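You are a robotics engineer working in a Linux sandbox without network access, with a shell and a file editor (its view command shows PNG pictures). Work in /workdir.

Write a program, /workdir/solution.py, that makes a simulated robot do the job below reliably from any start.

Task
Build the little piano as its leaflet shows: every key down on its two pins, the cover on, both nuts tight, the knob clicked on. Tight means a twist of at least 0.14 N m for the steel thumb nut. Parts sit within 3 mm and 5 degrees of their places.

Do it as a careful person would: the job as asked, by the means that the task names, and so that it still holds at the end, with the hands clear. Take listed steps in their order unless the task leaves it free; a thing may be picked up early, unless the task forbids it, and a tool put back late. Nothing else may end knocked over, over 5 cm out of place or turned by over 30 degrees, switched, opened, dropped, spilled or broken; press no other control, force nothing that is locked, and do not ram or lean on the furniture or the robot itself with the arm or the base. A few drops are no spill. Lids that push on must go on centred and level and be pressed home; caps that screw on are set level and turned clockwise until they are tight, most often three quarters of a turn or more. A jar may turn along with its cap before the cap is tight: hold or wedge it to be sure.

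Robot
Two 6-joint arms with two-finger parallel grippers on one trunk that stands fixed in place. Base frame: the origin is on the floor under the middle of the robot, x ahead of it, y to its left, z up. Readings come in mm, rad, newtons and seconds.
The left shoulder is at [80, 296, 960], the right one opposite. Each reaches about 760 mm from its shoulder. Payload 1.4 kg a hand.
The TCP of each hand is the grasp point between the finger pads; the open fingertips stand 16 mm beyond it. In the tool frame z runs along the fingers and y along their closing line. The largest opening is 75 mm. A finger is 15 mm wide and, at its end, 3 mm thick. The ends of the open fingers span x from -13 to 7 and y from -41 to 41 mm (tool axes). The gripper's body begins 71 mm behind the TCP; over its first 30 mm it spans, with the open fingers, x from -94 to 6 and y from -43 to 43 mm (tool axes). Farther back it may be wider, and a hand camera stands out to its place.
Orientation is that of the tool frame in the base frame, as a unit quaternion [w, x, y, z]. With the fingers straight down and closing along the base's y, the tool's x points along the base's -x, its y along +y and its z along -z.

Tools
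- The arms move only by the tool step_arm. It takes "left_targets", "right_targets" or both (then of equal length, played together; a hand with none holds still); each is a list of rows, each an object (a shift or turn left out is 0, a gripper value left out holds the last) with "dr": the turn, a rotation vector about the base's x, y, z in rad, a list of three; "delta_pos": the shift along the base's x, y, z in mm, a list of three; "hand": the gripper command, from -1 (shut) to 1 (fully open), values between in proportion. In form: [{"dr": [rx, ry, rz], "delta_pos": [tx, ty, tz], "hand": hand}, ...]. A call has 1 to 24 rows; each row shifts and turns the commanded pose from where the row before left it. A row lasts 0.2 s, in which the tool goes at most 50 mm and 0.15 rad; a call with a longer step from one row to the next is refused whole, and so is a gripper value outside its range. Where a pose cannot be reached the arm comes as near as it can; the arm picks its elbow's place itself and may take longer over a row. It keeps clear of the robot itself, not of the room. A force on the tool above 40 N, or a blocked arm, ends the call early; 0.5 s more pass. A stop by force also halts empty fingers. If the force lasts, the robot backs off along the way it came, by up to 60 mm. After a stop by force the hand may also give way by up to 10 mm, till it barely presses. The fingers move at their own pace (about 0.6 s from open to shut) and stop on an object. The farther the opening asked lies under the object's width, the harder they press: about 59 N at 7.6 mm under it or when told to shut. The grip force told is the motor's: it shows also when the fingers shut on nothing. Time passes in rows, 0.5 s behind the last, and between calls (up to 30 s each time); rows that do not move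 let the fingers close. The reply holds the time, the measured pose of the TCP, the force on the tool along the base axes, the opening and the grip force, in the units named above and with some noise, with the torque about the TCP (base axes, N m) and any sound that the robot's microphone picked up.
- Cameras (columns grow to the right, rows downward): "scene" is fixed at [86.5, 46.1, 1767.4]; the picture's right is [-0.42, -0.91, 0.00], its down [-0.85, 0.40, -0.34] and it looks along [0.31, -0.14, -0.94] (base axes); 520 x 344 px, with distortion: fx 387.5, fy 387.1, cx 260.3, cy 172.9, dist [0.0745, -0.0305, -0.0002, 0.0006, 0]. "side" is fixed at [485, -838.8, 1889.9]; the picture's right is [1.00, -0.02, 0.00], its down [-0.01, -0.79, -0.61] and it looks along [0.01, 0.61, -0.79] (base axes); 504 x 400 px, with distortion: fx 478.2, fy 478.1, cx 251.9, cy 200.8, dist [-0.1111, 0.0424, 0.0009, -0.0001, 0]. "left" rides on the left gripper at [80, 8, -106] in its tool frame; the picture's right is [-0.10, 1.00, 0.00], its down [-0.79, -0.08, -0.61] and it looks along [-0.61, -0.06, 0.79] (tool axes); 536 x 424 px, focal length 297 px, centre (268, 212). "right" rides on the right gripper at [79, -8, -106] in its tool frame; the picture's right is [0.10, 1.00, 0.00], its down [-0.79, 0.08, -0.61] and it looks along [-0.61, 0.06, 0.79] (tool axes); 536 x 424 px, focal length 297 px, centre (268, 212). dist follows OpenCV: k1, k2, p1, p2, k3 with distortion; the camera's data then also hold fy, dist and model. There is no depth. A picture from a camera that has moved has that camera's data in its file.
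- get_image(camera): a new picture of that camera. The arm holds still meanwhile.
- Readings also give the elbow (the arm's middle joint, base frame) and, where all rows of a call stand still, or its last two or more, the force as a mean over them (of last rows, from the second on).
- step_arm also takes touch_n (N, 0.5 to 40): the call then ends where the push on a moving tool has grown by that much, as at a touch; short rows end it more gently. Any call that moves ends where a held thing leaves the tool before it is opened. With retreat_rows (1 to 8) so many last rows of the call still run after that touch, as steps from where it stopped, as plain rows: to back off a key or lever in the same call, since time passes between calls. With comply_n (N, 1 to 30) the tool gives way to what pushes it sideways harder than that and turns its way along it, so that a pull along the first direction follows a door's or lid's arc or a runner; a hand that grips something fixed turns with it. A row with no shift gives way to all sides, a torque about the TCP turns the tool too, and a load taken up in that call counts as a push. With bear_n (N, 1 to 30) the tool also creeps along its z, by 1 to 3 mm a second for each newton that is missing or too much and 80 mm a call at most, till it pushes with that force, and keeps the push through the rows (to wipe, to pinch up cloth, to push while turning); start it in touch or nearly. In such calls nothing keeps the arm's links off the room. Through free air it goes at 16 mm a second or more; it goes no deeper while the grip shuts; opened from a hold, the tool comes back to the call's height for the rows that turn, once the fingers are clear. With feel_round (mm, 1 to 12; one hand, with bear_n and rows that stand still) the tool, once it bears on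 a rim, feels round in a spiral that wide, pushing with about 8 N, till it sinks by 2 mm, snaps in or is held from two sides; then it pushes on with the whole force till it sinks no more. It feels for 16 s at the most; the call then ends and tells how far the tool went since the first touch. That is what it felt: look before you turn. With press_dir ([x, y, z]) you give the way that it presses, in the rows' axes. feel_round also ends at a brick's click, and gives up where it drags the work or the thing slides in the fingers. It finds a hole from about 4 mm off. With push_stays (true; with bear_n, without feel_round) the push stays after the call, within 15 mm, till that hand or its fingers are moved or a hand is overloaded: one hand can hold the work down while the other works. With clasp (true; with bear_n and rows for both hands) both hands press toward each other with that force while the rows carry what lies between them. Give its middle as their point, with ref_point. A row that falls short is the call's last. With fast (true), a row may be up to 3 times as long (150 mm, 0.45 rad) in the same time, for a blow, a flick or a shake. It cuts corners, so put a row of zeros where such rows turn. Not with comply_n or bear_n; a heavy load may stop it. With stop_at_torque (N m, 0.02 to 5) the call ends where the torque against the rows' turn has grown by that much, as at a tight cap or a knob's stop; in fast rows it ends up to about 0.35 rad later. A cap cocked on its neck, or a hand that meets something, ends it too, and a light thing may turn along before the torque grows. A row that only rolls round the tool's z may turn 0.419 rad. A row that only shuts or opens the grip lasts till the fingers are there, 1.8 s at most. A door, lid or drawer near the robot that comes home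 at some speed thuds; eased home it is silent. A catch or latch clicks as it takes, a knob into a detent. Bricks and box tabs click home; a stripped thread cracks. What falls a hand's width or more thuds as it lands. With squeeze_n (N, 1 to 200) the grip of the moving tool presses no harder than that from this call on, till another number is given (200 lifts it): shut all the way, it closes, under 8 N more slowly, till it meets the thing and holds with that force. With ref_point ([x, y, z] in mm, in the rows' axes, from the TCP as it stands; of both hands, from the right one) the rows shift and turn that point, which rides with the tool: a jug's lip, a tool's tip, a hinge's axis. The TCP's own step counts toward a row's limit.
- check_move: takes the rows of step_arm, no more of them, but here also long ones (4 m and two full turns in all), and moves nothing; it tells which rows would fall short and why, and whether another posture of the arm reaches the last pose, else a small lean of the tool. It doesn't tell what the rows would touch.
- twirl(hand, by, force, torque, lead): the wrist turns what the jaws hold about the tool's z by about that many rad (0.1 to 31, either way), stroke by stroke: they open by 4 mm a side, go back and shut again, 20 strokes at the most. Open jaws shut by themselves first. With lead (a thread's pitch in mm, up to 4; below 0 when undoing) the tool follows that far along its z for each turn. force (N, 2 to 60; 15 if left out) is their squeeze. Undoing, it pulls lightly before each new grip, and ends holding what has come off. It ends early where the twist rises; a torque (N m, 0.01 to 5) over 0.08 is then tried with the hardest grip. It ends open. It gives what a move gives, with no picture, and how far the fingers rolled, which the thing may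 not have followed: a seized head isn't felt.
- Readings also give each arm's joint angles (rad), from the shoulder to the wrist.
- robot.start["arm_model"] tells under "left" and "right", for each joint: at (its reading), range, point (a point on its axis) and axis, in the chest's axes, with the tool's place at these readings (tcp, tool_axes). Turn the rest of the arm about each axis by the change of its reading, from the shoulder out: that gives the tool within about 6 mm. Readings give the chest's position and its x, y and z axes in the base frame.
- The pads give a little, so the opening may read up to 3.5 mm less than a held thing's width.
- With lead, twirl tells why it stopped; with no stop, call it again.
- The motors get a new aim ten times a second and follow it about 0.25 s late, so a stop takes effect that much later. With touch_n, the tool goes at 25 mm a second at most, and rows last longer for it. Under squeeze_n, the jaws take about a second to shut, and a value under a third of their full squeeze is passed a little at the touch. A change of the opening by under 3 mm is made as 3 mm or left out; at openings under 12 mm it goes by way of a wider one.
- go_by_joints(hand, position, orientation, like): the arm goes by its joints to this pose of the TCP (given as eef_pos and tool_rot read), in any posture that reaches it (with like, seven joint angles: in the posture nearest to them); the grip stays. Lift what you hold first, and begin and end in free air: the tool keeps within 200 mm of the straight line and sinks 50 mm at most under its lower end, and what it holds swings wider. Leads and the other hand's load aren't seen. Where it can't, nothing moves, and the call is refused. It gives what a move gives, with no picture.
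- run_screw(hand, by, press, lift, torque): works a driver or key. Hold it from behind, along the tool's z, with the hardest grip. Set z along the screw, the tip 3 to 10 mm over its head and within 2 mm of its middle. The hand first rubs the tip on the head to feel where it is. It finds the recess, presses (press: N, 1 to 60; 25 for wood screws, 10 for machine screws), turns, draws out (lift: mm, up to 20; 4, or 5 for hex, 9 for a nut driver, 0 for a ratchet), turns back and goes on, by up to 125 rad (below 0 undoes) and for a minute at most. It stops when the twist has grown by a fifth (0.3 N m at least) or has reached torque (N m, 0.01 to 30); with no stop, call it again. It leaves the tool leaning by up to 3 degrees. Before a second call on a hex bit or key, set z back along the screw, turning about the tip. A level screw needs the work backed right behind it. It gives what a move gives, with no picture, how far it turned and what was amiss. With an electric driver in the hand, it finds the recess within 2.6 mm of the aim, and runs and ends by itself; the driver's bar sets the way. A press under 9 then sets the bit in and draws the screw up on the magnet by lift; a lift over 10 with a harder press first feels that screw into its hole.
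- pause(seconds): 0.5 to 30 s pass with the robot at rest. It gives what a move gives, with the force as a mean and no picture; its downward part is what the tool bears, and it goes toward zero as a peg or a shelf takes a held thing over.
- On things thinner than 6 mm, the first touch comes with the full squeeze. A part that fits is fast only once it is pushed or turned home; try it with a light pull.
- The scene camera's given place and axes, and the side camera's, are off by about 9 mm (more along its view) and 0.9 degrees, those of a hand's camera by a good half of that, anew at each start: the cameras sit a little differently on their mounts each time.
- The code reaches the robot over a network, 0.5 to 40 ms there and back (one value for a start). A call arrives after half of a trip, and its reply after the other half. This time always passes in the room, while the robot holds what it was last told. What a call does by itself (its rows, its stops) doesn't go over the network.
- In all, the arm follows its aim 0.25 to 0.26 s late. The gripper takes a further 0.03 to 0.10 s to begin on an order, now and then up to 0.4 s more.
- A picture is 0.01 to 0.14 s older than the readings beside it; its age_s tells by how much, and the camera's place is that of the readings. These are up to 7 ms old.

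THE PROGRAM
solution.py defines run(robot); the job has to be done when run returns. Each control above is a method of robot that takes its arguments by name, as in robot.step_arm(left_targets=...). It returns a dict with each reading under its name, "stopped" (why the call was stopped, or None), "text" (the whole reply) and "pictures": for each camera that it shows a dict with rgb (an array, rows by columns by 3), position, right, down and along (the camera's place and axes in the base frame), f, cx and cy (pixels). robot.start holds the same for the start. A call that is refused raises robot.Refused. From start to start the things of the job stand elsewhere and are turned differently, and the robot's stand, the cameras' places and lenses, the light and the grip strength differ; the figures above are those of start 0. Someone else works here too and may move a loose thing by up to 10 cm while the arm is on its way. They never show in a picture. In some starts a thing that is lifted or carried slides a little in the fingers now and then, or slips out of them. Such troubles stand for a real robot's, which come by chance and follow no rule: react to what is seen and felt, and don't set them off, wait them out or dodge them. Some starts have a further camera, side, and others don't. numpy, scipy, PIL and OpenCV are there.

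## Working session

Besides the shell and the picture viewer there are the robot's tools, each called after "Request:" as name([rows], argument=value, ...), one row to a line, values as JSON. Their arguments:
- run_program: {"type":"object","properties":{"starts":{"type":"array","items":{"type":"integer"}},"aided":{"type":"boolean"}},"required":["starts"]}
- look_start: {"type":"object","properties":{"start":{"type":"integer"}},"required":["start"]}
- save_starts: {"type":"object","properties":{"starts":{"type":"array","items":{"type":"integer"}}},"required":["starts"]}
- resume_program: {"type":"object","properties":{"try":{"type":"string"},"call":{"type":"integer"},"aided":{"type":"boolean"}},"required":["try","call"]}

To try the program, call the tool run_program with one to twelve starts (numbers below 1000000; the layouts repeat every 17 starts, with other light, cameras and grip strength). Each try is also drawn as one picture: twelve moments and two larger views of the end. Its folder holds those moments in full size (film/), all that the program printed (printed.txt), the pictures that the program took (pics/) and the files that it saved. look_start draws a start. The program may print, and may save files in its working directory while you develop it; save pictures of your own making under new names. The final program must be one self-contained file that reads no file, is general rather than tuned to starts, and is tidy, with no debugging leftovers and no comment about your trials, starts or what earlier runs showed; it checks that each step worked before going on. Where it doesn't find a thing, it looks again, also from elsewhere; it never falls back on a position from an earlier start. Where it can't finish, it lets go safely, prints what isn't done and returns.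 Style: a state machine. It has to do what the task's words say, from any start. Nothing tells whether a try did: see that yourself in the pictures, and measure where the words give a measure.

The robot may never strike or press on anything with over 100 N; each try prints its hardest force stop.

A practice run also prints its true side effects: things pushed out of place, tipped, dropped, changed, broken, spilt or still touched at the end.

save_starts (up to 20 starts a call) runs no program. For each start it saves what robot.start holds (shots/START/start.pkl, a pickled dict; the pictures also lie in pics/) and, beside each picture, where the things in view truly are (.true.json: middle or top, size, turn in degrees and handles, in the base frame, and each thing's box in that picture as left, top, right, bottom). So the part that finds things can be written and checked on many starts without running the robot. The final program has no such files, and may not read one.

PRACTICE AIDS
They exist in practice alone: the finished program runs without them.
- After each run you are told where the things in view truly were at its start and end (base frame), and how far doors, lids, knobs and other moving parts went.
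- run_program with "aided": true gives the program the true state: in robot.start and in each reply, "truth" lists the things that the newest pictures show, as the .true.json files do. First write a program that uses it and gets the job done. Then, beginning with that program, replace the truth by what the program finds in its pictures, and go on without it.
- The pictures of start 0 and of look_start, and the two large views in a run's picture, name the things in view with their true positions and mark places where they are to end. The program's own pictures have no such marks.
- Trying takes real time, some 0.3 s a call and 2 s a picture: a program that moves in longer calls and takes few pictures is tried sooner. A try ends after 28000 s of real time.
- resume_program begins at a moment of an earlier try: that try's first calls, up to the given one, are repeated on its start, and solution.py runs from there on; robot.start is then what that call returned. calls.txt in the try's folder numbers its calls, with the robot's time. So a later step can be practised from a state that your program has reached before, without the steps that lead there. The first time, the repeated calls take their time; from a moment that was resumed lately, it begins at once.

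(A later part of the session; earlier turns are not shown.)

View /workdir/v/a.png

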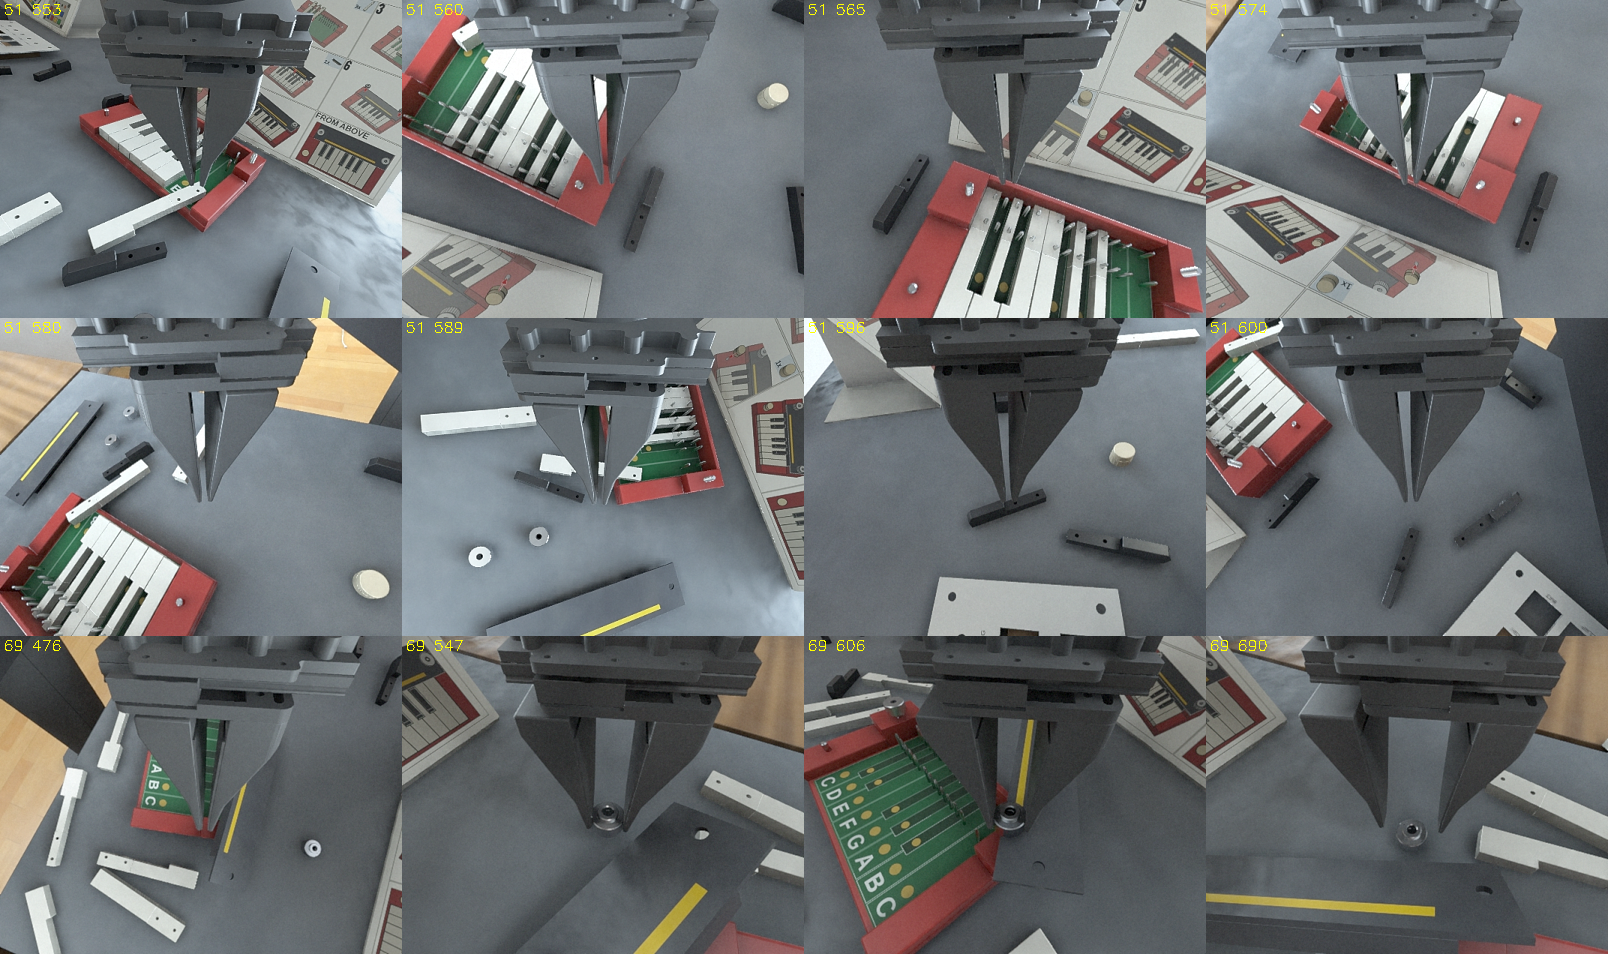

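```bash
cd /workdir && ls && wc -l src/* && cat src/a_geom.py src/b_shapes.py
```

```text
P16.pkl
V16.pkl
bed.py
bed2.py
build.sh
c1.py
c2.py
c3.py
c4.py
cal.pkl
casepar.pkl
det4.pkl
dev.py
ed1.py
ed2.py
ed3.py
ed4.py
ed5.py
ed6.py
efit.py
exp
fing.pkl
g1.py
g2.py
g3.py
g4.py
geo.py
held.pkl
kin.py
lay.py
lay2.py
mont.py
nt.sh
nutviews.pkl
obs14.pkl
off.py
p1.py
pics
plot.py
pm.py
pm2.py
q1.py
q2.py
q3.py
q4.py
q5.py
q6.py
rot.py
runs
s1.py
s2.py
s3.py
s4.py
s5.py
s6.py
s7.py
s8.py
s9.py
shots
solution.py
src
src020
src021
src022
start0
sub.py
t1.py
t2.py
t3.py
t4.py
t5.py
t6.py
t7.py
t8.py
t9.py
tr.py
u1.py
u2.py
u3.py
u4.py
u5.py
u6.py
u7.py
u8.py
u9.py
undefined.py
v
views4.pkl
w1.py
w2.py
w3.py
w4.py
x1.py
x2.py
x3.py
x4.py
x5.py
x6.py
xlib.py
y1.py
y2.py
y3.py
y4.py
y5.py
z1.py
z2.py
z3.py
z4.py
z5.py
z5b.py
z6.py
z7.py
   175 src/a_geom.py
   264 src/b_shapes.py
   342 src/c_vision.py
   220 src/d_belief.py
   216 src/e_arm.py
   414 src/f_world.py
   364 src/g_plan.py
   279 src/h_skills.py
   274 src/i_machine.py
  2548 total
import contextlib
import copy
import enum
import itertools
import math
from collections import namedtuple

import cv2
import numpy as np
from scipy.spatial import ConvexHull
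from scipy.spatial.transform import Rotation

# --------------------------------------------------------------------------
# Rigid motions (4 x 4 matrices, mm and rad)
# --------------------------------------------------------------------------
DEG = math.pi / 180
UP = np.array([0.0, 0.0, 1.0])
FINGERS_DOWN = np.diag([-1.0, 1.0, -1.0])


def turn(axis, angle):
    """Rotation matrices about axis 0, 1 or 2; angle may be an array."""
    c, s = np.cos(angle), np.sin(angle)
    i, j = (axis + 1) % 3, (axis + 2) % 3
    out = np.zeros(np.shape(c) + (3, 3))
    out[..., axis, axis] = 1
    out[..., i, i] = out[..., j, j] = c
    out[..., i, j], out[..., j, i] = -s, s
    return out


def rot_exp(vector):
    return cv2.Rodrigues(np.asarray(vector, float))[0]


def rot_log(matrix):
    return Rotation.from_matrix(matrix).as_rotvec()


def pose(position=(0, 0, 0), rotation=np.eye(3)):
    position, rotation = np.asarray(position, float), np.asarray(rotation)
    out = np.zeros(np.broadcast_shapes(position.shape[:-1], rotation.shape[:-2]) + (4, 4))
    out[..., :3, :3], out[..., :3, 3], out[..., 3, 3] = rotation, position, 1
    return out


def flat_pose(x, y, z, yaw):
    return pose((x, y, z), turn(2, yaw))


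def inv(t):
    rotation = np.swapaxes(t[..., :3, :3], -1, -2)
    return pose(-(rotation @ t[..., :3, 3:])[..., 0], rotation)


def carry(t, points):
    """Points moved by a pose, or by each of a stack of poses."""
    shift = t[:3, 3] if t.ndim == 2 else t[..., None, :3, 3]
    return np.asarray(points, float) @ np.swapaxes(t[..., :3, :3], -1, -2) + shift


def shifted(t, offset):
    out = t.copy()
    out[..., :3, 3] += offset
    return out


def twist_pose(twist):
    return pose(twist[:3], rot_exp(twist[3:]))


def pose_twist(t):
    return np.r_[t[:3, 3], rot_log(t[:3, :3])]


def adjoint(t):
    """Carries twists (shift, turn) from the frame t to its parent frame."""
    out = np.zeros((6, 6))
    out[:3, :3] = out[3:, 3:] = t[:3, :3]
    out[:3, 3:] = np.cross(t[:3, 3], t[:3, :3].T).T
    return out


def yaw_of(t):
    return math.atan2(t[1, 0] - t[0, 1], t[0, 0] + t[1, 1])


def tilt_of(t):
    return math.acos(np.clip(t[2, 2], -1, 1))


def wrap(angle):
    return (angle + math.pi) % (2 * math.pi) - math.pi


def unit(v):
    return v / np.maximum(np.linalg.norm(v, axis=-1, keepdims=True), 1e-9)


def tool_turn(yaw, pitch=0.0, roll=0.0):
    """Fingers down, closing across the heading yaw, their tips pitched ahead."""
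    return turn(2, yaw) @ turn(0, roll) @ turn(1, -np.asarray(pitch)) @ FINGERS_DOWN


# --------------------------------------------------------------------------
# Arm kinematics: base turn, three pitch joints, wrist swing, tool roll
# --------------------------------------------------------------------------
class Kinematics:
    JOINTS = [0, 1, 3, 4, 5, 6]
    ZERO = np.array([0, 0, 1, 1, 1, 0]) * math.pi / 2
    AXES = (2, 1, 1, 1, 0, 2)

    def __init__(self, model, chest):
        """Derives the link lengths from the model by turning it to ZERO."""
        at, limits, points, axes = (np.array(model[key], float)[self.JOINTS]
                                    for key in ("at", "range", "point", "axis"))
        t, places, self.sign = pose(chest), [], np.ones(6)
        for i, axis in enumerate(unit(axes)):
            places.append(carry(t, points[i]))
            self.sign[i] = np.sign((t[:3, :3] @ axis)[self.AXES[i]])
            rotation = rot_exp(axis * (self.ZERO[i] - at[i]))
            t = t @ pose(points[i] - rotation @ points[i], rotation)
        tcp = carry(t, model["tcp"])
        self.base = np.r_[places[0][:2], places[1][2]]
        wrist = np.r_[places[5][:2], places[4][2]]
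        chain = [self.base, places[1], places[2], places[3], wrist, wrist, tcp]
        self.links = np.diff(chain, axis=0) * [1, 0, 1]
        self.limits = np.sort((limits - self.ZERO[:, None]) * self.sign[:, None], axis=1)
        self.straight = -math.atan2(self.links[2, 0], self.links[2, 2])
        self.limits[2, 0] = max(self.limits[2, 0], self.straight + 0.25)

    def from_reading(self, angles):
        return (np.array(angles)[self.JOINTS] - self.ZERO) * self.sign

    def frames(self, q):
        """The six joints' frames and the tool's pose; q may be a stack."""
        q = np.asarray(q, float)
        place, rotation, out = self.base, np.eye(3), []
        for i in range(6):
            rotation = rotation @ turn(self.AXES[i], q[..., i])
            out.append(pose(place, rotation))
            place = place + rotation @ self.links[i]
        return out + [pose(place, rotation @ FINGERS_DOWN)]

    def forward(self, q):
        return self.frames(q)[-1]

    def jacobian(self, q):
        frames = self.frames(q)
        axes = np.array([f[:3, k] for f, k in zip(frames, self.AXES)])
        arms = frames[6][:3, 3] - np.array([f[:3, 3] for f in frames[:6]])
        return np.vstack([np.cross(axes, arms).T, axes.T])

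    def inverse(self, t):
        """Joint angles for tool poses; the elbow is straight for those out of reach."""
        rotation = t[..., :3, :3] @ FINGERS_DOWN
        wrist = t[..., :3, 3] - rotation @ self.links[5] - self.base
        heading = np.arctan2(wrist[..., 1], wrist[..., 0])
        local = turn(2, -heading) @ rotation
        pitch = np.arctan2(local[..., 0, 2], local[..., 2, 2])
        swing = -np.arcsin(np.clip(local[..., 1, 2], -1, 1))
        roll = np.arctan2(local[..., 1, 0], local[..., 1, 1])
        drop = -self.links[3, 2]
        x = np.hypot(wrist[..., 0], wrist[..., 1]) - self.links[0, 0] + drop * np.sin(pitch)
        z = wrist[..., 2] + drop * np.cos(pitch)
        upper, fore = np.linalg.norm(self.links[1:3], axis=1)
        cosine = (x * x + z * z - upper ** 2 - fore ** 2) / (2 * upper * fore)
        bend = np.arccos(np.clip(cosine, -1, 1))
        shoulder = np.arctan2(x, z) - np.arctan2(fore * np.sin(bend), upper + fore * np.cos(bend))
        elbow = bend + self.straight
        return np.stack([heading, shoulder, elbow, pitch - shoulder - elbow, swing, roll], -1)

    def room(self, q):
        """How far (rad) the joints stay from their limits and from a straight elbow."""
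        return np.minimum(q - self.limits[:, 0], self.limits[:, 1] - q).min(-1)


# --------------------------------------------------------------------------
# The kit. Every frame has its origin on the thing's underside; x runs from
# the low to the high notes, y from the keys' fronts to their tails.
# --------------------------------------------------------------------------
TABLE = 740.0
BOARD = 13.8
CHEEK = 25.4
PITCH = 21.0
KEY_PLAY = 1.8 * DEG
PIN_ROW = 100.0
PIN_TOP = 31.8
TOWER = 37.9
STUD_TOP = 53.0
STUDS = ((-96.0, 103.0), (96.0, 103.0))
SHAFT = (-104.0, 25.0)
SHAFT_TOP = 34.5
WHITE_X = [(i - 3.5) * PITCH for i in range(8)]
BLACK_X = [(i - 3) * PITCH for i in (0, 1, 3, 4, 5)]
NOWHERE = np.zeros(3)

# How a face stands out from what lies beyond its edge.
BRIGHT, DARK, ANY, RED = range(4)


class Shape:
    """A rigid thing as the boxes that it fills and as samples of its edges.

    An edge runs with its face on the left. It shows while that face is turned to
    the eye and the face behind it, if one is given, is turned away.
    """

    def __init__(self, name, boxes, tints=(), turns=True):
        self.name, self.tints, self.turns = name, tints, turns
        self.boxes = np.array(boxes, float).reshape(-1, 2, 3)
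        self.samples, self.holes, self.bores = np.zeros((0, 15)), [], []

    def add(self, points, tangents, contrast, facing, backing=NOWHERE, radius=0.0):
        columns = [np.broadcast_to(c, (len(points), 3)) for c in (points, tangents, facing, backing)]
        group = self.samples[-1, 14] + 1 if len(self.samples) else 0
        extra = np.tile([radius, contrast, group], (len(points), 1))
        self.samples = np.vstack([self.samples, np.hstack(columns + [extra])])

    def edge(self, a, b, contrast, facing=NOWHERE, backing=NOWHERE, radius=0.0):
        a, b = np.array(a, float), np.array(b, float)
        length = np.linalg.norm(b - a)
        trim = min(1.5, 0.3 * length)
        steps = np.linspace(trim, length - trim, max(2, round(1.5 * math.sqrt(length))))
        self.add(a + steps[:, None] * unit(b - a), unit(b - a), contrast, facing, backing, radius)

    def face(self, outline, z, contrast):
        for a, b in zip(outline, np.roll(outline, -1, 0)):
            self.edge((*a, z), (*b, z), contrast, UP)

    def walls(self, outline, z0, z1, contrast, radius=0.0, rim=False):
        """The foot of each wall, its upright outlines and, with rim, its top outline."""
        corners = np.c_[outline, np.zeros(len(outline))]
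        ends = np.roll(corners, -1, 0)
        normals = unit(np.cross(ends - corners, UP))
        for i, (a, b, normal) in enumerate(zip(corners, ends, normals)):
            self.edge(a + z0 * UP, b + z0 * UP, contrast, normal, radius=radius)
            after = normals[(i + 1) % len(normals)]
            if np.cross(normal, after)[2] > 0:
                self.edge(b + z0 * UP, b + z1 * UP, contrast, normal, after, radius)
                self.edge(b + z1 * UP, b + z0 * UP, contrast, after, normal, radius)
            if rim:
                self.edge(a + z1 * UP, b + z1 * UP, contrast, UP, normal, radius)

    def ring(self, centre, radius, contrast, count=10, part="top"):
        """A circle: a whole top, only its far half, or the near half of a foot.

        With a radius under zero the face lies outside it.
        """
        out = turn(2, (np.arange(count) + 0.5) * 2 * math.pi / count)[:, :, 0]
        self.add(centre + abs(radius) * out, np.sign(radius) * np.cross(UP, out), contrast,
                 out if part == "foot" else UP, out if part == "far" else NOWHERE)

    def hole(self, centre, radius, count=8, contrast=DARK):
        self.ring(centre, radius, contrast, count)
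        self.holes.append(self.samples[-1, 14])
        self.bores.append((*centre[:2], 0))

    def post(self, centre, radius, z0, z1, contrast):
        self.edge((*centre, z0), (*centre, z1), contrast, radius=radius)
        self.edge((*centre, z1), (*centre, z0), contrast, radius=radius)

    def outline(self, margin=0.0):
        (x0, y0, _), (x1, y1, _) = self.boxes[:, 0].min(0), self.boxes[:, 1].max(0)
        return np.c_[rectangle(x0 - margin, x1 + margin, y0 - margin, y1 + margin), np.zeros(4)]

    def rim(self, step=8.0):
        """Points all round its outline, a little over its underside."""
        corners = self.outline() + 3 * UP
        return np.vstack([np.linspace(a, b, math.ceil(np.linalg.norm(b - a) / step), endpoint=False)
                          for a, b in zip(corners, np.roll(corners, -1, 0))])

    @property
    def height(self):
        return self.boxes[:, 1, 2].max()

    @property
    def middle(self):
        return self.outline().mean(0)

    @property
    def core(self):
        return self.middle + self.height / 2 * UP

    def lies(self):
        """Some of the ways in which it may rest on other things."""
        out = []
        for height, slope in itertools.product((0, 14, 26, 37), (0, 9, -9, 18, -18) if self.turns else (0,)):
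            sloped = pose(NOWHERE, turn(int(self is COVER), slope * DEG))
            out.append(shifted(sloped, (height - carry(sloped, self.outline())[:, 2].min()) * UP))
        return [lie for lie in out[1:] if carry(lie, self.middle)[2] < 42]


def rectangle(x0, x1, y0, y1):
    return np.array([(x0, y0), (x1, y0), (x1, y1), (x0, y1)], float)


def white_key(name, left, right):
    """A key whose tail spans left..right; the origin lies between its two holes."""
    outline = [(-10, -100), (10, -100)]
    outline += [(10, -63.5), (right, -63.5)] if right < 10 else []
    outline += [(right, 20), (left, 20)]
    outline += [(left, -63.5), (-10, -63.5)] if left > -10 else []
    shape = Shape(name, [(-10, -100, 0, 10, -63.5, 12), (left, -100, 0, right, 20, 12)],
                  [("light", (0, y, 12)) for y in (-40, -90, -65, -22, 0)])
    shape.face(outline, 12, BRIGHT)
    shape.walls(outline, 0, 12, BRIGHT)
    for y in (-12, 12):
        shape.hole((0, y, 12), 1.6)
    return shape


def black_key():
    shape = Shape("black key", [(-5.1, -63, 0, 5.1, 20, 12), (-4.5, -59, 0, 4.5, -23.7, 20.6)],
                  [("shade", (0, y, 8)) for y in (-21.5, -55, -38, -4, 13)])
    shape.walls(rectangle(-5.1, 5.1, -62.8, 20), 0, 12, DARK)
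    for a, b in itertools.pairwise([(5.3, -23), (5.3, 20.1), (-5.3, 20.1), (-5.3, -23)]):
        shape.edge((*a, 12), (*b, 12), ANY, UP)
    shape.face(rectangle(-4.3, 4.3, -58.4, -24.1), 20.6, ANY)
    for y in (-12, 12):
        shape.hole((0, y, 12.1), 1.55, 12)
    return shape


def key_cover():
    shape = Shape("cover", [(-107, -25, 11, 107, 25, 14), (-84, -20, 0, 84, 10, 11)],
                  [("yellow", (x, -16, 14)) for x in (0, -60, 60, -30, 30)])
    shape.face(rectangle(-75, 75, -18.7, -13.3), 14.2, BRIGHT)
    shape.face(rectangle(-107, 107, -25, 25), 13.85, ANY)
    for x, _ in STUDS:
        shape.hole((x, 0, 13.9), 3.3, 12)
    return shape


def thumb_nut():
    shape = Shape("nut", [(-10.5, -10.5, 0, 10.5, 10.5, 15)],
                  [("spot", (0, 0, 15))] + [("steel", (x, y, 15)) for x, y in rectangle(-5, 5, -5, 5)], False)
    shape.hole((0, 0, 15), 2.95, 16)
    shape.ring((0, 0, 14.5), 10.25, ANY, 24, "far")
    shape.ring((0, 0, 14.2), 10.35, ANY, 24, "foot")
    shape.post((0, 0), 10.3, 4.5, 14, ANY)
    return shape


def volume_knob():
    shape = Shape("knob", [(-11, -11, 0, 11, 11, 17)], [("cream", (0, 0, 17))], False)
    shape.ring((0, 0, 17), 10.65, BRIGHT, 24)
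    shape.ring((0, 0, 0), 11, BRIGHT, 20, "foot")
    shape.post((0, 0), 11, 0, 10, BRIGHT)
    shape.bores.append(NOWHERE)
    return shape


def piano_case():
    shape = Shape("case", [(-122, -6, 0, 108, 128, BOARD), (-122, 122.7, 0, 108, 128, TOWER),
                           (-122, -6, 0, -85.2, 128, CHEEK), (85.2, -6, 0, 108, 128, CHEEK),
                           (-122, 78, 0, -85.2, 128, TOWER), (85.2, 78, 0, 108, 128, TOWER)],
                  [("red", (-104, 50, CHEEK)), ("green", (-7, 61, BOARD)), ("red", (97, 40, CHEEK)),
                   ("red", (-104, 5, CHEEK)), ("red", (97, 5, CHEEK)), ("red", (0, 125, TOWER))])
    left, right, front, back, inner, low, high = -120.95, 106.95, -4.9, 126.8, 86.2, CHEEK - 1, TOWER - 1
    shape.walls(rectangle(left, right, front, back), 4.2, low, RED, 1.0)
    for a, b, z in (((left, 77), (left, front), low), ((left, front), (-inner, front), low),
                    ((-inner, front), (-inner, 77), low), ((-inner, 79), (-inner, 122), high),
                    ((inner, 122), (inner, 79), high), ((inner, 77), (inner, front), low),
                    ((inner, front), (right, front), low), ((right, front), (right, 77), low),
                    ((right, 79), (right, back), high), ((right, back), (left, back), high),
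                    ((left, back), (left, 79), high), ((-85, 123.7), (85, 123.7), high),
                    ((-85, front), (85, front), BOARD - 1)):
        a, b = np.array((*a, z), float), np.array((*b, z), float)
        shape.edge(a, b, RED, UP, unit(np.cross(b - a, UP)), 1.0)
    shape.face(rectangle(-84.1, 84.1, -1, 120.8)[::-1], BOARD, RED)
    for x in WHITE_X:
        shape.ring((x, 25.6, BOARD), 4.34, RED, 8)
    for x in BLACK_X:
        shape.ring((x, 47.9, BOARD), 3.6, RED, 8)
    shape.ring((*SHAFT, SHAFT_TOP), -2.9, RED, 14, "far")
    shape.edge((left, 78.3, TOWER - 0.3), (-inner, 78.3, TOWER - 0.3), ANY, UP)
    shape.edge((inner, 78.3, TOWER - 0.3), (right, 78.3, TOWER - 0.3), ANY, UP)
    return shape


def leaflet():
    """The sheet, with its drawings, leans back from its foot over a flight of boxes."""
    lean = pose((0, 0, 2), turn(0, 60 * DEG))
    shape = Shape("leaflet", [(-212, 0.58 * z, z - 13, 212, 170, z) for z in range(13, 261, 13)],
                  [("pale", carry(lean, (x, y, 0))) for x, y in ((75, 150), (-60, 165), (-185, 40))])
    drawing = np.array([(-178.5, 206), (-105, 186.5), (-88.5, 226), (-163.5, 241.5)])
    outlines = [drawing + shift for shift in ((0, 0), (134, 0), (268, 0), (0, -87), (134, -87), (268, -87))]
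    outlines += [[(-57, 38.5), (38, 12), (57.5, 64), (-36, 87.5)], rectangle(76, 193.5, 11, 79)]
    for outline, contrast in [(rectangle(-210, 210, 0, 297), BRIGHT)] + [(o, DARK) for o in outlines]:
        corners = carry(lean, np.c_[outline, np.zeros(4)])
        for a, b in zip(corners, np.roll(corners, -1, 0)):
            shape.edge(a, b, contrast, lean[:3, 2])
    return shape


LEAFLET = leaflet()
CASE, BLACK, COVER, NUT, KNOB = piano_case(), black_key(), key_cover(), thumb_nut(), volume_knob()
KEY_C = white_key("white key C/F", -10, 4.5)
KEY_D = white_key("white key D/G/A", -4.5, 4.5)
KEY_E = white_key("white key E/B", -4.5, 10)
KEY_TOP = white_key("top white key", -10, 10)
WHITES = (KEY_C, KEY_D, KEY_E, KEY_TOP)
KEYS = WHITES + (BLACK,)

# A finger's outline in the tool frame, y counted from its pad: the back edge from the
# body to the tip, then the outer ridge back to the body.
FINGER = np.array([(-70, 3.2, -58), (-45, 1.8, -30.4), (-7.15, -0.37, 11.7), (5.8, 0, 13.35),
                   (5.8, 2.7, 13.35), (5.6, 7.58, -13.3), (5.9, 24.35, -54.5), (6, 25, -70)])


def finger_outlines(width):
    return [(FINGER + (0, width / 2, 0)) * (1, side, 1) for side in (1, -1)]


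def fingertips_at(point, rotations, normal=NOWHERE):
    """Tool poses that set the lowest bit of the shut fingertips on a point, or just off it along a normal."""
    tips = np.vstack([outline[2:5] for outline in finger_outlines(0)]) @ np.swapaxes(rotations, -1, -2)
    lowest = tips[..., 2:].min(-2, keepdims=True)
    weights = np.exp(lowest - tips[..., 2:])
    middle = (weights * tips).sum(-2) / weights.sum(-2)
    middle[..., 2:] = lowest[..., 0, :]
    bulge = np.where(tips[..., 2] < lowest[..., 0] + 4, (middle[..., None, :] - tips) @ normal, 0).max(-1)
    return pose(point - middle + (bulge[..., None] + 4) * normal, rotations)


def overhang(rotations, normal):
    """How steeply (0 to 2.5) the shut fingers lean over an upright face that their tips are set against."""
    ridges = np.vstack([outline[[1, 5]] - outline[[2, 4]] for outline in finger_outlines(0)])
    ridges = ridges @ np.swapaxes(rotations, -1, -2)
    return np.clip((-(ridges @ normal) / np.maximum(ridges[..., 2], 1e-3)).max(-1), 0, 2.5)


def finger_shape(width):
    shape = Shape("fingers", [])
    for outline in finger_outlines(width):
        for a, b in zip(outline[1:6], outline[2:7]):
            shape.edge(a, b, ANY)
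    return shape
```

```bash
cd /workdir && cat src/c_vision.py
```

```text
# --------------------------------------------------------------------------
# Seeing: shapes are laid over a picture and moved till their edges fit it
# --------------------------------------------------------------------------
Fit = namedtuple("Fit", "pose root target support holes seen")
DIRECTIONS = 16


def camera_pose(picture):
    axes = np.array([picture[key] for key in ("right", "down", "along")], float).T
    return pose(picture["position"], Rotation.from_matrix(axes).as_matrix())


def behind_boxes(points, eye, boxes, margin):
    """Which points the boxes, grown by the margin, hide from the eye."""
    if not len(boxes):
        return np.zeros(len(points), bool)
    ray = (eye - points)[:, None]
    ray = np.where(np.abs(ray) < 1e-9, 1e-9, ray)
    a = (boxes[:, 0] - margin - points[:, None]) / ray
    b = (boxes[:, 1] + margin - points[:, None]) / ray
    enter, leave = np.minimum(a, b).max(2), np.maximum(a, b).min(2)
    return ((leave > np.maximum(enter, 0)) & (enter < 1)).any(1)


class Lens:
    """A pinhole camera and the pixels that its gripper leaves free."""

    def __init__(self, picture):
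        self.focal = picture["f"]
        self.centre = np.array([picture["cx"], picture["cy"]]) - 0.5
        self.free = np.zeros(picture["rgb"].shape[:2], np.uint8)
        self.free[4:-4, 4:-4] = 1

    def project(self, points):
        return points[..., :2] / np.maximum(points[..., 2:], 1.0) * self.focal + self.centre

    def pixels(self, uv):
        height, width = self.free.shape
        uv = (uv + 0.5).astype(int)
        return np.clip(uv[..., 1], 0, height - 1), np.clip(uv[..., 0], 0, width - 1)

    def shows(self, points):
        return self.free[self.pixels(self.project(points))] > 0

    def mask_gripper(self, mount, width, margin=2, fingers=True):
        outlines = [np.array([(7, y, z) for y, z in ((-90, -59), (90, -59), (90, -120), (-90, -120))])]
        outlines += finger_outlines(width) if fingers else []
        mask = np.zeros_like(self.free)
        for outline in outlines:
            uv = self.project(carry(inv(mount), outline))
            cv2.fillPoly(mask, [np.round(uv).astype(np.int32)], 1)
        disc = cv2.getStructuringElement(cv2.MORPH_ELLIPSE, (2 * margin + 1,) * 2)
        self.free = self.free & (1 - cv2.dilate(mask, disc))


class View(Lens):
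    """A picture, freed of distortion, with its edge maps and tints."""

    def __init__(self, picture):
        super().__init__(picture)
        rgb = picture["rgb"]
        if picture.get("dist") is not None:
            matrix = np.diag([self.focal, self.focal, 1.0])
            matrix[:2, 2] = self.centre
            given = matrix.copy()
            given[1, 1] = picture.get("fy", self.focal)
            source = cv2.initUndistortRectifyMap(given, np.array(picture["dist"], float), None, matrix,
                                                 rgb.shape[1::-1], cv2.CV_32FC1)
            rgb = cv2.remap(rgb, *source, cv2.INTER_CUBIC)
            self.free = self.free & cv2.remap(self.free, *source, cv2.INTER_NEAREST)
        self.rgb = rgb.astype(np.float32)
        planes = [self.rgb.mean(2), self.rgb[..., 0] - self.rgb[..., 1]]
        self.planes = [cv2.GaussianBlur(plane, (0, 0), 0.6) for plane in planes]
        self.faint = [2.5 + 0.02 * cv2.blur(planes[0], (5, 5)), np.full_like(planes[1], 5.0)]
        self.maps, self.tints = {}, None

    def edge_maps(self, reach):
        """For each contrast and direction, how strong an edge lies within reach of a pixel."""
        if reach not in self.maps:
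            if reach:
                size = (2 * reach + 1,) * 2
                self.maps[reach] = np.array([cv2.blur(cv2.dilate(m, np.ones(size, np.uint8)), size)
                                             for m in self.edge_maps(0)])
            else:
                light, red = map(self.directed_edges, self.planes, self.faint)
                self.maps[0] = np.concatenate([light, np.maximum(light[:8], light[8:]), red])
        return self.maps[reach]

    @staticmethod
    def directed_edges(plane, faint):
        plane = cv2.GaussianBlur(plane, (0, 0), 0.6)
        size, angle = cv2.cartToPolar(*(cv2.Sobel(plane, -1, *d, scale=1 / 8) for d in ((1, 0), (0, 1))))
        strength = (255 * size ** 2 / (size ** 2 + faint ** 2)).astype(np.uint8)
        angle = (angle * (256 / (2 * math.pi))).astype(np.int32).astype(np.uint8)
        return np.array([strength * (angle - np.uint8((16 * k - 13) % 256) < 26)
                         for k in range(DIRECTIONS)])

    def edge_strength(self, reach, uv, normal, contrast):
        k = np.round(np.arctan2(normal[..., 1], normal[..., 0]) * DIRECTIONS / (2 * math.pi)).astype(int)
        layer = np.choose(contrast, [k % 16, (k + 8) % 16, 16 + k % 8, 24 + k % 16])
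        return self.edge_maps(reach)[(layer, *self.pixels(uv))] / 255

    def nearest_edges(self, uv, normal, contrast, reach):
        """Along each normal: the distance to the best edge within reach, and its strength."""
        steps = np.arange(-reach - 1, reach + 1.01, 0.25)
        grid = (uv[:, None, None] + steps[:, None, None] * normal[:, None, None]
                + np.array([-1, 0, 1])[:, None] * (normal[:, ::-1] * (1, -1))[:, None, None])
        grid = grid.reshape(len(uv), -1, 2).astype(np.float32)
        light, red = (cv2.remap(plane, grid, None, cv2.INTER_CUBIC).reshape(len(uv), -1, 3).mean(2)
                      for plane in self.planes)
        profile = np.where(contrast[:, None] == RED, red, light)
        slope = (profile[:, 6:] - profile[:, :-6]) / 1.5
        slope = np.choose(contrast[:, None], [slope, -slope, np.abs(slope), slope])
        a, b, c, steps = slope[:, :-2], slope[:, 1:-1], slope[:, 2:], steps[4:-4]
        peaks = np.where((b >= a) & (b > c), np.maximum(b, 0), 0)
        best = np.arange(len(uv)), (peaks / (1 + (steps / (0.6 * reach)) ** 2)).argmax(1)
        between = 0.5 * (a - c)[best] / np.minimum((a - 2 * b + c)[best], -1e-6)
        faint = np.where(contrast == RED, *(f[self.pixels(uv)] for f in self.faint[::-1]))
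        strength = peaks[best] ** 2 / (peaks[best] ** 2 + faint ** 2)
        return steps[best[1]] + 0.25 * np.clip(between, -1, 1), strength

    def tint(self, name):
        if self.tints is None:
            r, g, b = cv2.split(cv2.GaussianBlur(self.rgb, (0, 0), 0.8) + 5)
            light = (r + g + b) / 3
            small = np.where(self.free, light, np.median(light[self.free > 0]))[::4, ::4]
            around = cv2.medianBlur(np.clip(small, 1, 255).astype(np.uint8), 31)
            around = cv2.resize(around, light.shape[::-1])
            self.tints = {"light": (light > 1.15 * around) & (np.abs(r - b) < 0.25 * light),
                          "shade": light < 0.92 * around,
                          "spot": light < 0.8 * cv2.medianBlur(np.clip(light, 0, 255).astype(np.uint8), 15),
                          "steel": light > 0.62 * around, "wood": r > 1.22 * b,
                          "cream": (light > 1.1 * around) & (r > 1.04 * b) & (r < 1.6 * b),
                          "yellow": (np.minimum(r, g) > 1.3 * b) & (light > around),
                          "pale": cv2.blur(light, (7, 7)) > 0.85 * np.median(small),
                          "red": r > 1.35 * g, "green": g > 1.15 * r}
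        return self.tints[name]

    def trace(self, samples, poses):
        """Where the samples lie for one or many poses in the camera frame."""
        rotation = np.swapaxes(poses[..., :3, :3], -1, -2)
        points = samples[:, :3] @ rotation + poses[..., None, :3, 3]
        tangents, facing, backing = (samples[:, k:k + 3] @ rotation for k in (3, 6, 9))
        to_eye = -unit(points)
        shown = ((facing * to_eye).sum(-1) >= 0.1 * samples[:, 6:9].any(1)) & ((backing * to_eye).sum(-1) <= 0)
        outward = np.cross(tangents, to_eye)
        shown &= (outward ** 2).sum(-1) > 0.04
        points = points + samples[:, 12:13] * unit(outward)
        return points, -unit(outward[..., :2]), shown

    def visible(self, shape, at, others):
        """The samples that show at this pose, and their share of those that might."""
        points, _, shown = self.trace(shape.samples, at)
        if shape.turns:
            shown &= ~behind_boxes(carry(inv(at), points), inv(at)[:3, 3], shape.boxes, -0.7)
        possible = shown.sum()
        shown &= self.shows(points)
        for other, place in others:
            shown[shown] = ~behind_boxes(carry(inv(place), points[shown]), inv(place)[:3, 3], other.boxes, 0.7)
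        return shape.samples[shown], shown.sum() / max(possible, 1)

    def without(self, solids):
        """The same picture without the edges that the solids account for."""
        mask, rest = np.ones_like(self.free), copy.copy(self)
        for i, (shape, at) in enumerate(solids):
            points, normal, _ = self.trace(self.visible(shape, at, solids[:i] + solids[i + 1:])[0], at)
            along = 4.5 * self.focal / points[:, 2:] * normal[:, ::-1] * (1, -1)
            ends = self.project(points)[:, None] + np.stack([along, -along], 1)
            cv2.polylines(mask, np.round(ends).astype(np.int32), False, 0, 4)
        rest.maps = {0: self.edge_maps(0) * mask}
        return rest

    def linearise(self, samples, at):
        """Pixels, their normals and how the pixels move with a twist of the shape."""
        points, normal, _ = self.trace(samples, at)
        lens = np.zeros((len(points), 2, 3))
        lens[:, 0, 0] = lens[:, 1, 1] = 1
        lens[:, :, 2] = -points[:, :2] / points[:, 2:]
        shift = (self.focal / points[:, 2, None, None] * lens) @ at[:3, :3]
        motion = np.concatenate([shift, np.cross(samples[:, None, :3], shift)], 2)
        return self.project(points), normal, motion, self.focal / points[:, 2]

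    def search(self, shape, guess, spread, others):
        """The pose within the spread (a twist covariance) whose edges meet most in the picture."""
        rng, root = np.random.default_rng(0), np.linalg.cholesky(spread + 1e-12 * np.eye(6))
        cloud, best, jitter = None, np.zeros(6), None
        for reach in (12, 6, 3, 1):
            samples, _ = self.visible(shape, guess @ twist_pose(root @ best), others)
            if len(samples) < 8:
                break
            samples = samples[::1 + len(samples) // 160]
            uv, normal, motion, _ = self.linearise(samples, guess @ twist_pose(root @ best))
            motion = motion @ root
            stiffness = np.einsum("nik,nil->kl", motion, motion) / len(uv)
            if cloud is None and reach > 1 and np.trace(stiffness) < 2 * reach ** 2:
                continue
            for _ in range(2):
                noise = rng.standard_normal((1000, 6))
                cloud = noise if cloud is None else np.repeat(cloud, 25, 0) + noise @ jitter.T
                moved = uv + np.einsum("nik,mk->mni", motion, cloud - best, optimize=True)
                score = self.edge_strength(reach, moved, normal, samples[:, 13].astype(int)).mean(1)
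                cloud = cloud[np.argsort(0.004 * (cloud ** 2).sum(1) - score)[:40]]
                jitter = np.linalg.cholesky(np.linalg.inv(4 * np.eye(6) + 3 * stiffness / reach ** 2))
            best = cloud[0]
        return guess @ twist_pose(root @ best)

    def fit(self, shape, guess, spread, others=()):
        """Fits a shape near its guessed pose; None if too little of it shows.

        The picture holds the twist d away from the fitted pose to root @ d = target.
        """
        at, prior = self.search(shape, guess, spread, others), np.linalg.inv(spread + 1e-12 * np.eye(6))
        for step, reach in enumerate((3.5, 2.5, 2.0, 2.0)):
            if step % 2 == 0:
                samples, seen = self.visible(shape, at, others)
            if len(samples) < 8:
                return None
            uv, normal, motion, scale = self.linearise(samples, at)
            gap, strength = self.nearest_edges(uv, normal, samples[:, 13].astype(int), reach)
            rows = np.einsum("ni,nik->nk", normal, motion)
            offset, twist = pose_twist(inv(guess) @ at), np.zeros(6)
            for _ in range(4):
                miss = gap - rows @ twist
                weight = strength / (1 + (miss / (0.25 * reach)) ** 2) / (0.4 ** 2 + (0.2 * scale) ** 2)
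                information = rows.T @ (weight[:, None] * rows)
                twist = np.linalg.solve(information + prior, rows.T @ (weight * gap) - prior @ offset)
            at = at @ twist_pose(twist)
        miss = gap - rows @ twist
        basis, root = np.linalg.qr(np.sqrt(weight)[:, None] * rows)
        support = strength / (1 + (miss / (0.7 + 0.25 * scale)) ** 4)
        holes = support[np.isin(samples[:, 14], shape.holes)]
        return Fit(at, root, basis.T @ (np.sqrt(weight) * miss), support.mean(),
                   holes.mean() if len(holes) > 4 else 0.5, seen)

    def propose(self, shape, camera, spots, reach=3, allowed=None, lie=np.eye(4)):
        """Scores the shape in one lie on the table with its first tinted point at each spot, any way round."""
        tints = [(name, carry(lie, point)) for name, point in shape.tints]
        (tint, anchor), to_camera = tints[0], inv(camera)
        points = carry(to_camera, np.c_[spots, np.full(len(spots), TABLE + anchor[2])])
        spots = spots[self.shows(points) & self.tint(tint)[self.pixels(self.project(points))]]
        turns = turn(2, np.arange(0, 360, 4 if shape.turns else 360) * DEG)
        rotation = np.tile(turns, (len(spots), 1, 1))
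        places = np.repeat(np.c_[spots, np.full(len(spots), TABLE + anchor[2])], len(turns), 0)
        places = places - rotation @ anchor
        faults = np.zeros(len(places), int)
        for tint, point in tints[1:]:
            points = carry(to_camera, places + rotation @ point)
            faults += ~self.tint(tint)[self.pixels(self.project(points))] & self.shows(points)
            keep = faults <= 2 * (shape is CASE)
            rotation, places, faults = rotation[keep], places[keep], faults[keep]
        poses = pose(places, rotation) @ lie
        poses = poses[allowed(poses)] if allowed else poses
        for count, samples in ((1500, shape.samples[::1 + len(shape.samples) // 40]), (300, shape.samples)):
            scores = [np.zeros(0)]
            for first in range(0, len(poses), 2000):
                points, normal, shown = self.trace(samples, to_camera @ poses[first:first + 2000])
                seen = shown & self.shows(points)
                strength = self.edge_strength(reach, self.project(points), normal, samples[:, 13].astype(int))
                scores.append((strength * seen).sum(1) / (0.7 * seen.sum(1) + 0.3 * shown.sum(1) + 1))
            scores = np.concatenate(scores)
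            order = np.argsort(-scores)[:count]
            poses, scores = poses[order], scores[order]
        return poses, scores

    def locate(self, shape, camera, spots, load=(), facing=None):
        """The pose of one large thing that bears a load of parts, or that faces a point; or None."""
        def faces(poses):
            local = inv(poses) @ np.r_[facing, 1]
            return (np.abs(local[:, 0]) < 300) & (local[:, 1] < -40) & (inv(poses)[:, 1, 3] < -300)

        poses, _ = self.propose(shape, camera, spots, 2, None if facing is None else faces)
        spread = spread_of((8, 8, 5), (0.01, 0.01, 0.06))
        fits = [self.fit(shape, at, spread, [(part, at @ seat) for part, seat in load])
                for at in inv(camera) @ poses[:48:4]]
        fit = max((f for f in fits if f), key=lambda f: f.support * min(f.seen + 0.3, 1), default=None)
        if fit and fit.support > 0.45:
            at = camera @ fit.pose
            return flat_pose(*at[:2, 3], TABLE, yaw_of(at))
        return None

    def candidates(self, shapes, camera, spread, others, tries, fallen_at=None):
        """Fits of the shapes lying flat on the table, or askew near where they fell; the best first.

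        spread is the camera's twist covariance in the base frame.
        """
        flat = fallen_at is None
        centre, reach = (camera[:2, 3], 450) if flat else (fallen_at[:2], 150)
        spots = table_spots(centre, reach, 3.0 if shapes[0].turns else 1.5)
        proposals = [(score, shape, at) for shape in shapes for lie in ([np.eye(4)] if flat else shape.lies())
                     for at, score in zip(*self.propose(shape, camera, spots, lie=lie))]
        tried, found = [], []
        for score, shape, at in sorted(proposals, key=lambda p: -p[0]):
            if score < 0.35 or len(tried) >= tries:
                break
            middle = carry(at, shape.middle)
            if any(shape is s and np.linalg.norm(middle - m) < 14 and (at[:3, :3] * r).sum() > 2.8 for s, m, r in tried):
                continue
            if any(covers(s, camera @ place, carry(at, shape.core), 2 * flat) for s, place in others):
                continue
            tried.append((shape, middle, at[:3, :3]))
            to_part = adjoint(inv(at))
            doubt = to_part @ spread @ to_part.T + flat_spread(shape, 3, 3 * DEG)
            if not flat:
                doubt += tumbled_spread(shape, inv(camera) @ at)
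            fit = self.fit(shape, inv(camera) @ at, doubt, others)
            if fit:
                found.append((shape, fit))
        return sorted(found, key=lambda f: -merit(f[1]))


def trust(fit):
    """The share of edges that were met; clear holes make up for faint edges."""
    return fit.support + 0.4 * max(fit.holes - max(fit.support, 0.6), 0)


def merit(fit):
    return fit.support + 0.15 * fit.holes + 0.1 * fit.seen


def table_spots(centre, reach, step):
    line = np.arange(-reach, reach, step)
    return np.stack(np.meshgrid(line, line), -1).reshape(-1, 2) + centre


def covers(shape, at, point, margin):
    local = carry(inv(at), point)
    low, high = shape.boxes[:, 0] - margin, shape.boxes[:, 1] + margin
    return ((local > low) & (local < high)).all(1).any()


def flat_spread(shape, shift, angle):
    """The twist covariance of a thing that slides and turns about its middle on the table."""
    about = adjoint(pose(shape.middle))
    return about @ spread_of((shift, shift, 0.2), (0.002, 0.002, angle * shape.turns + 1e-4)) @ about.T


def tumbled_spread(shape, at):
    """The twist covariance of a thing, at a pose before the camera, whose tilt and distance are vague."""
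    about, sight = adjoint(pose(shape.core)), np.r_[8 * unit(inv(at)[:3, 3] - shape.core), NOWHERE]
    return about @ spread_of(1, 0.13) @ about.T + np.outer(sight, sight)
```

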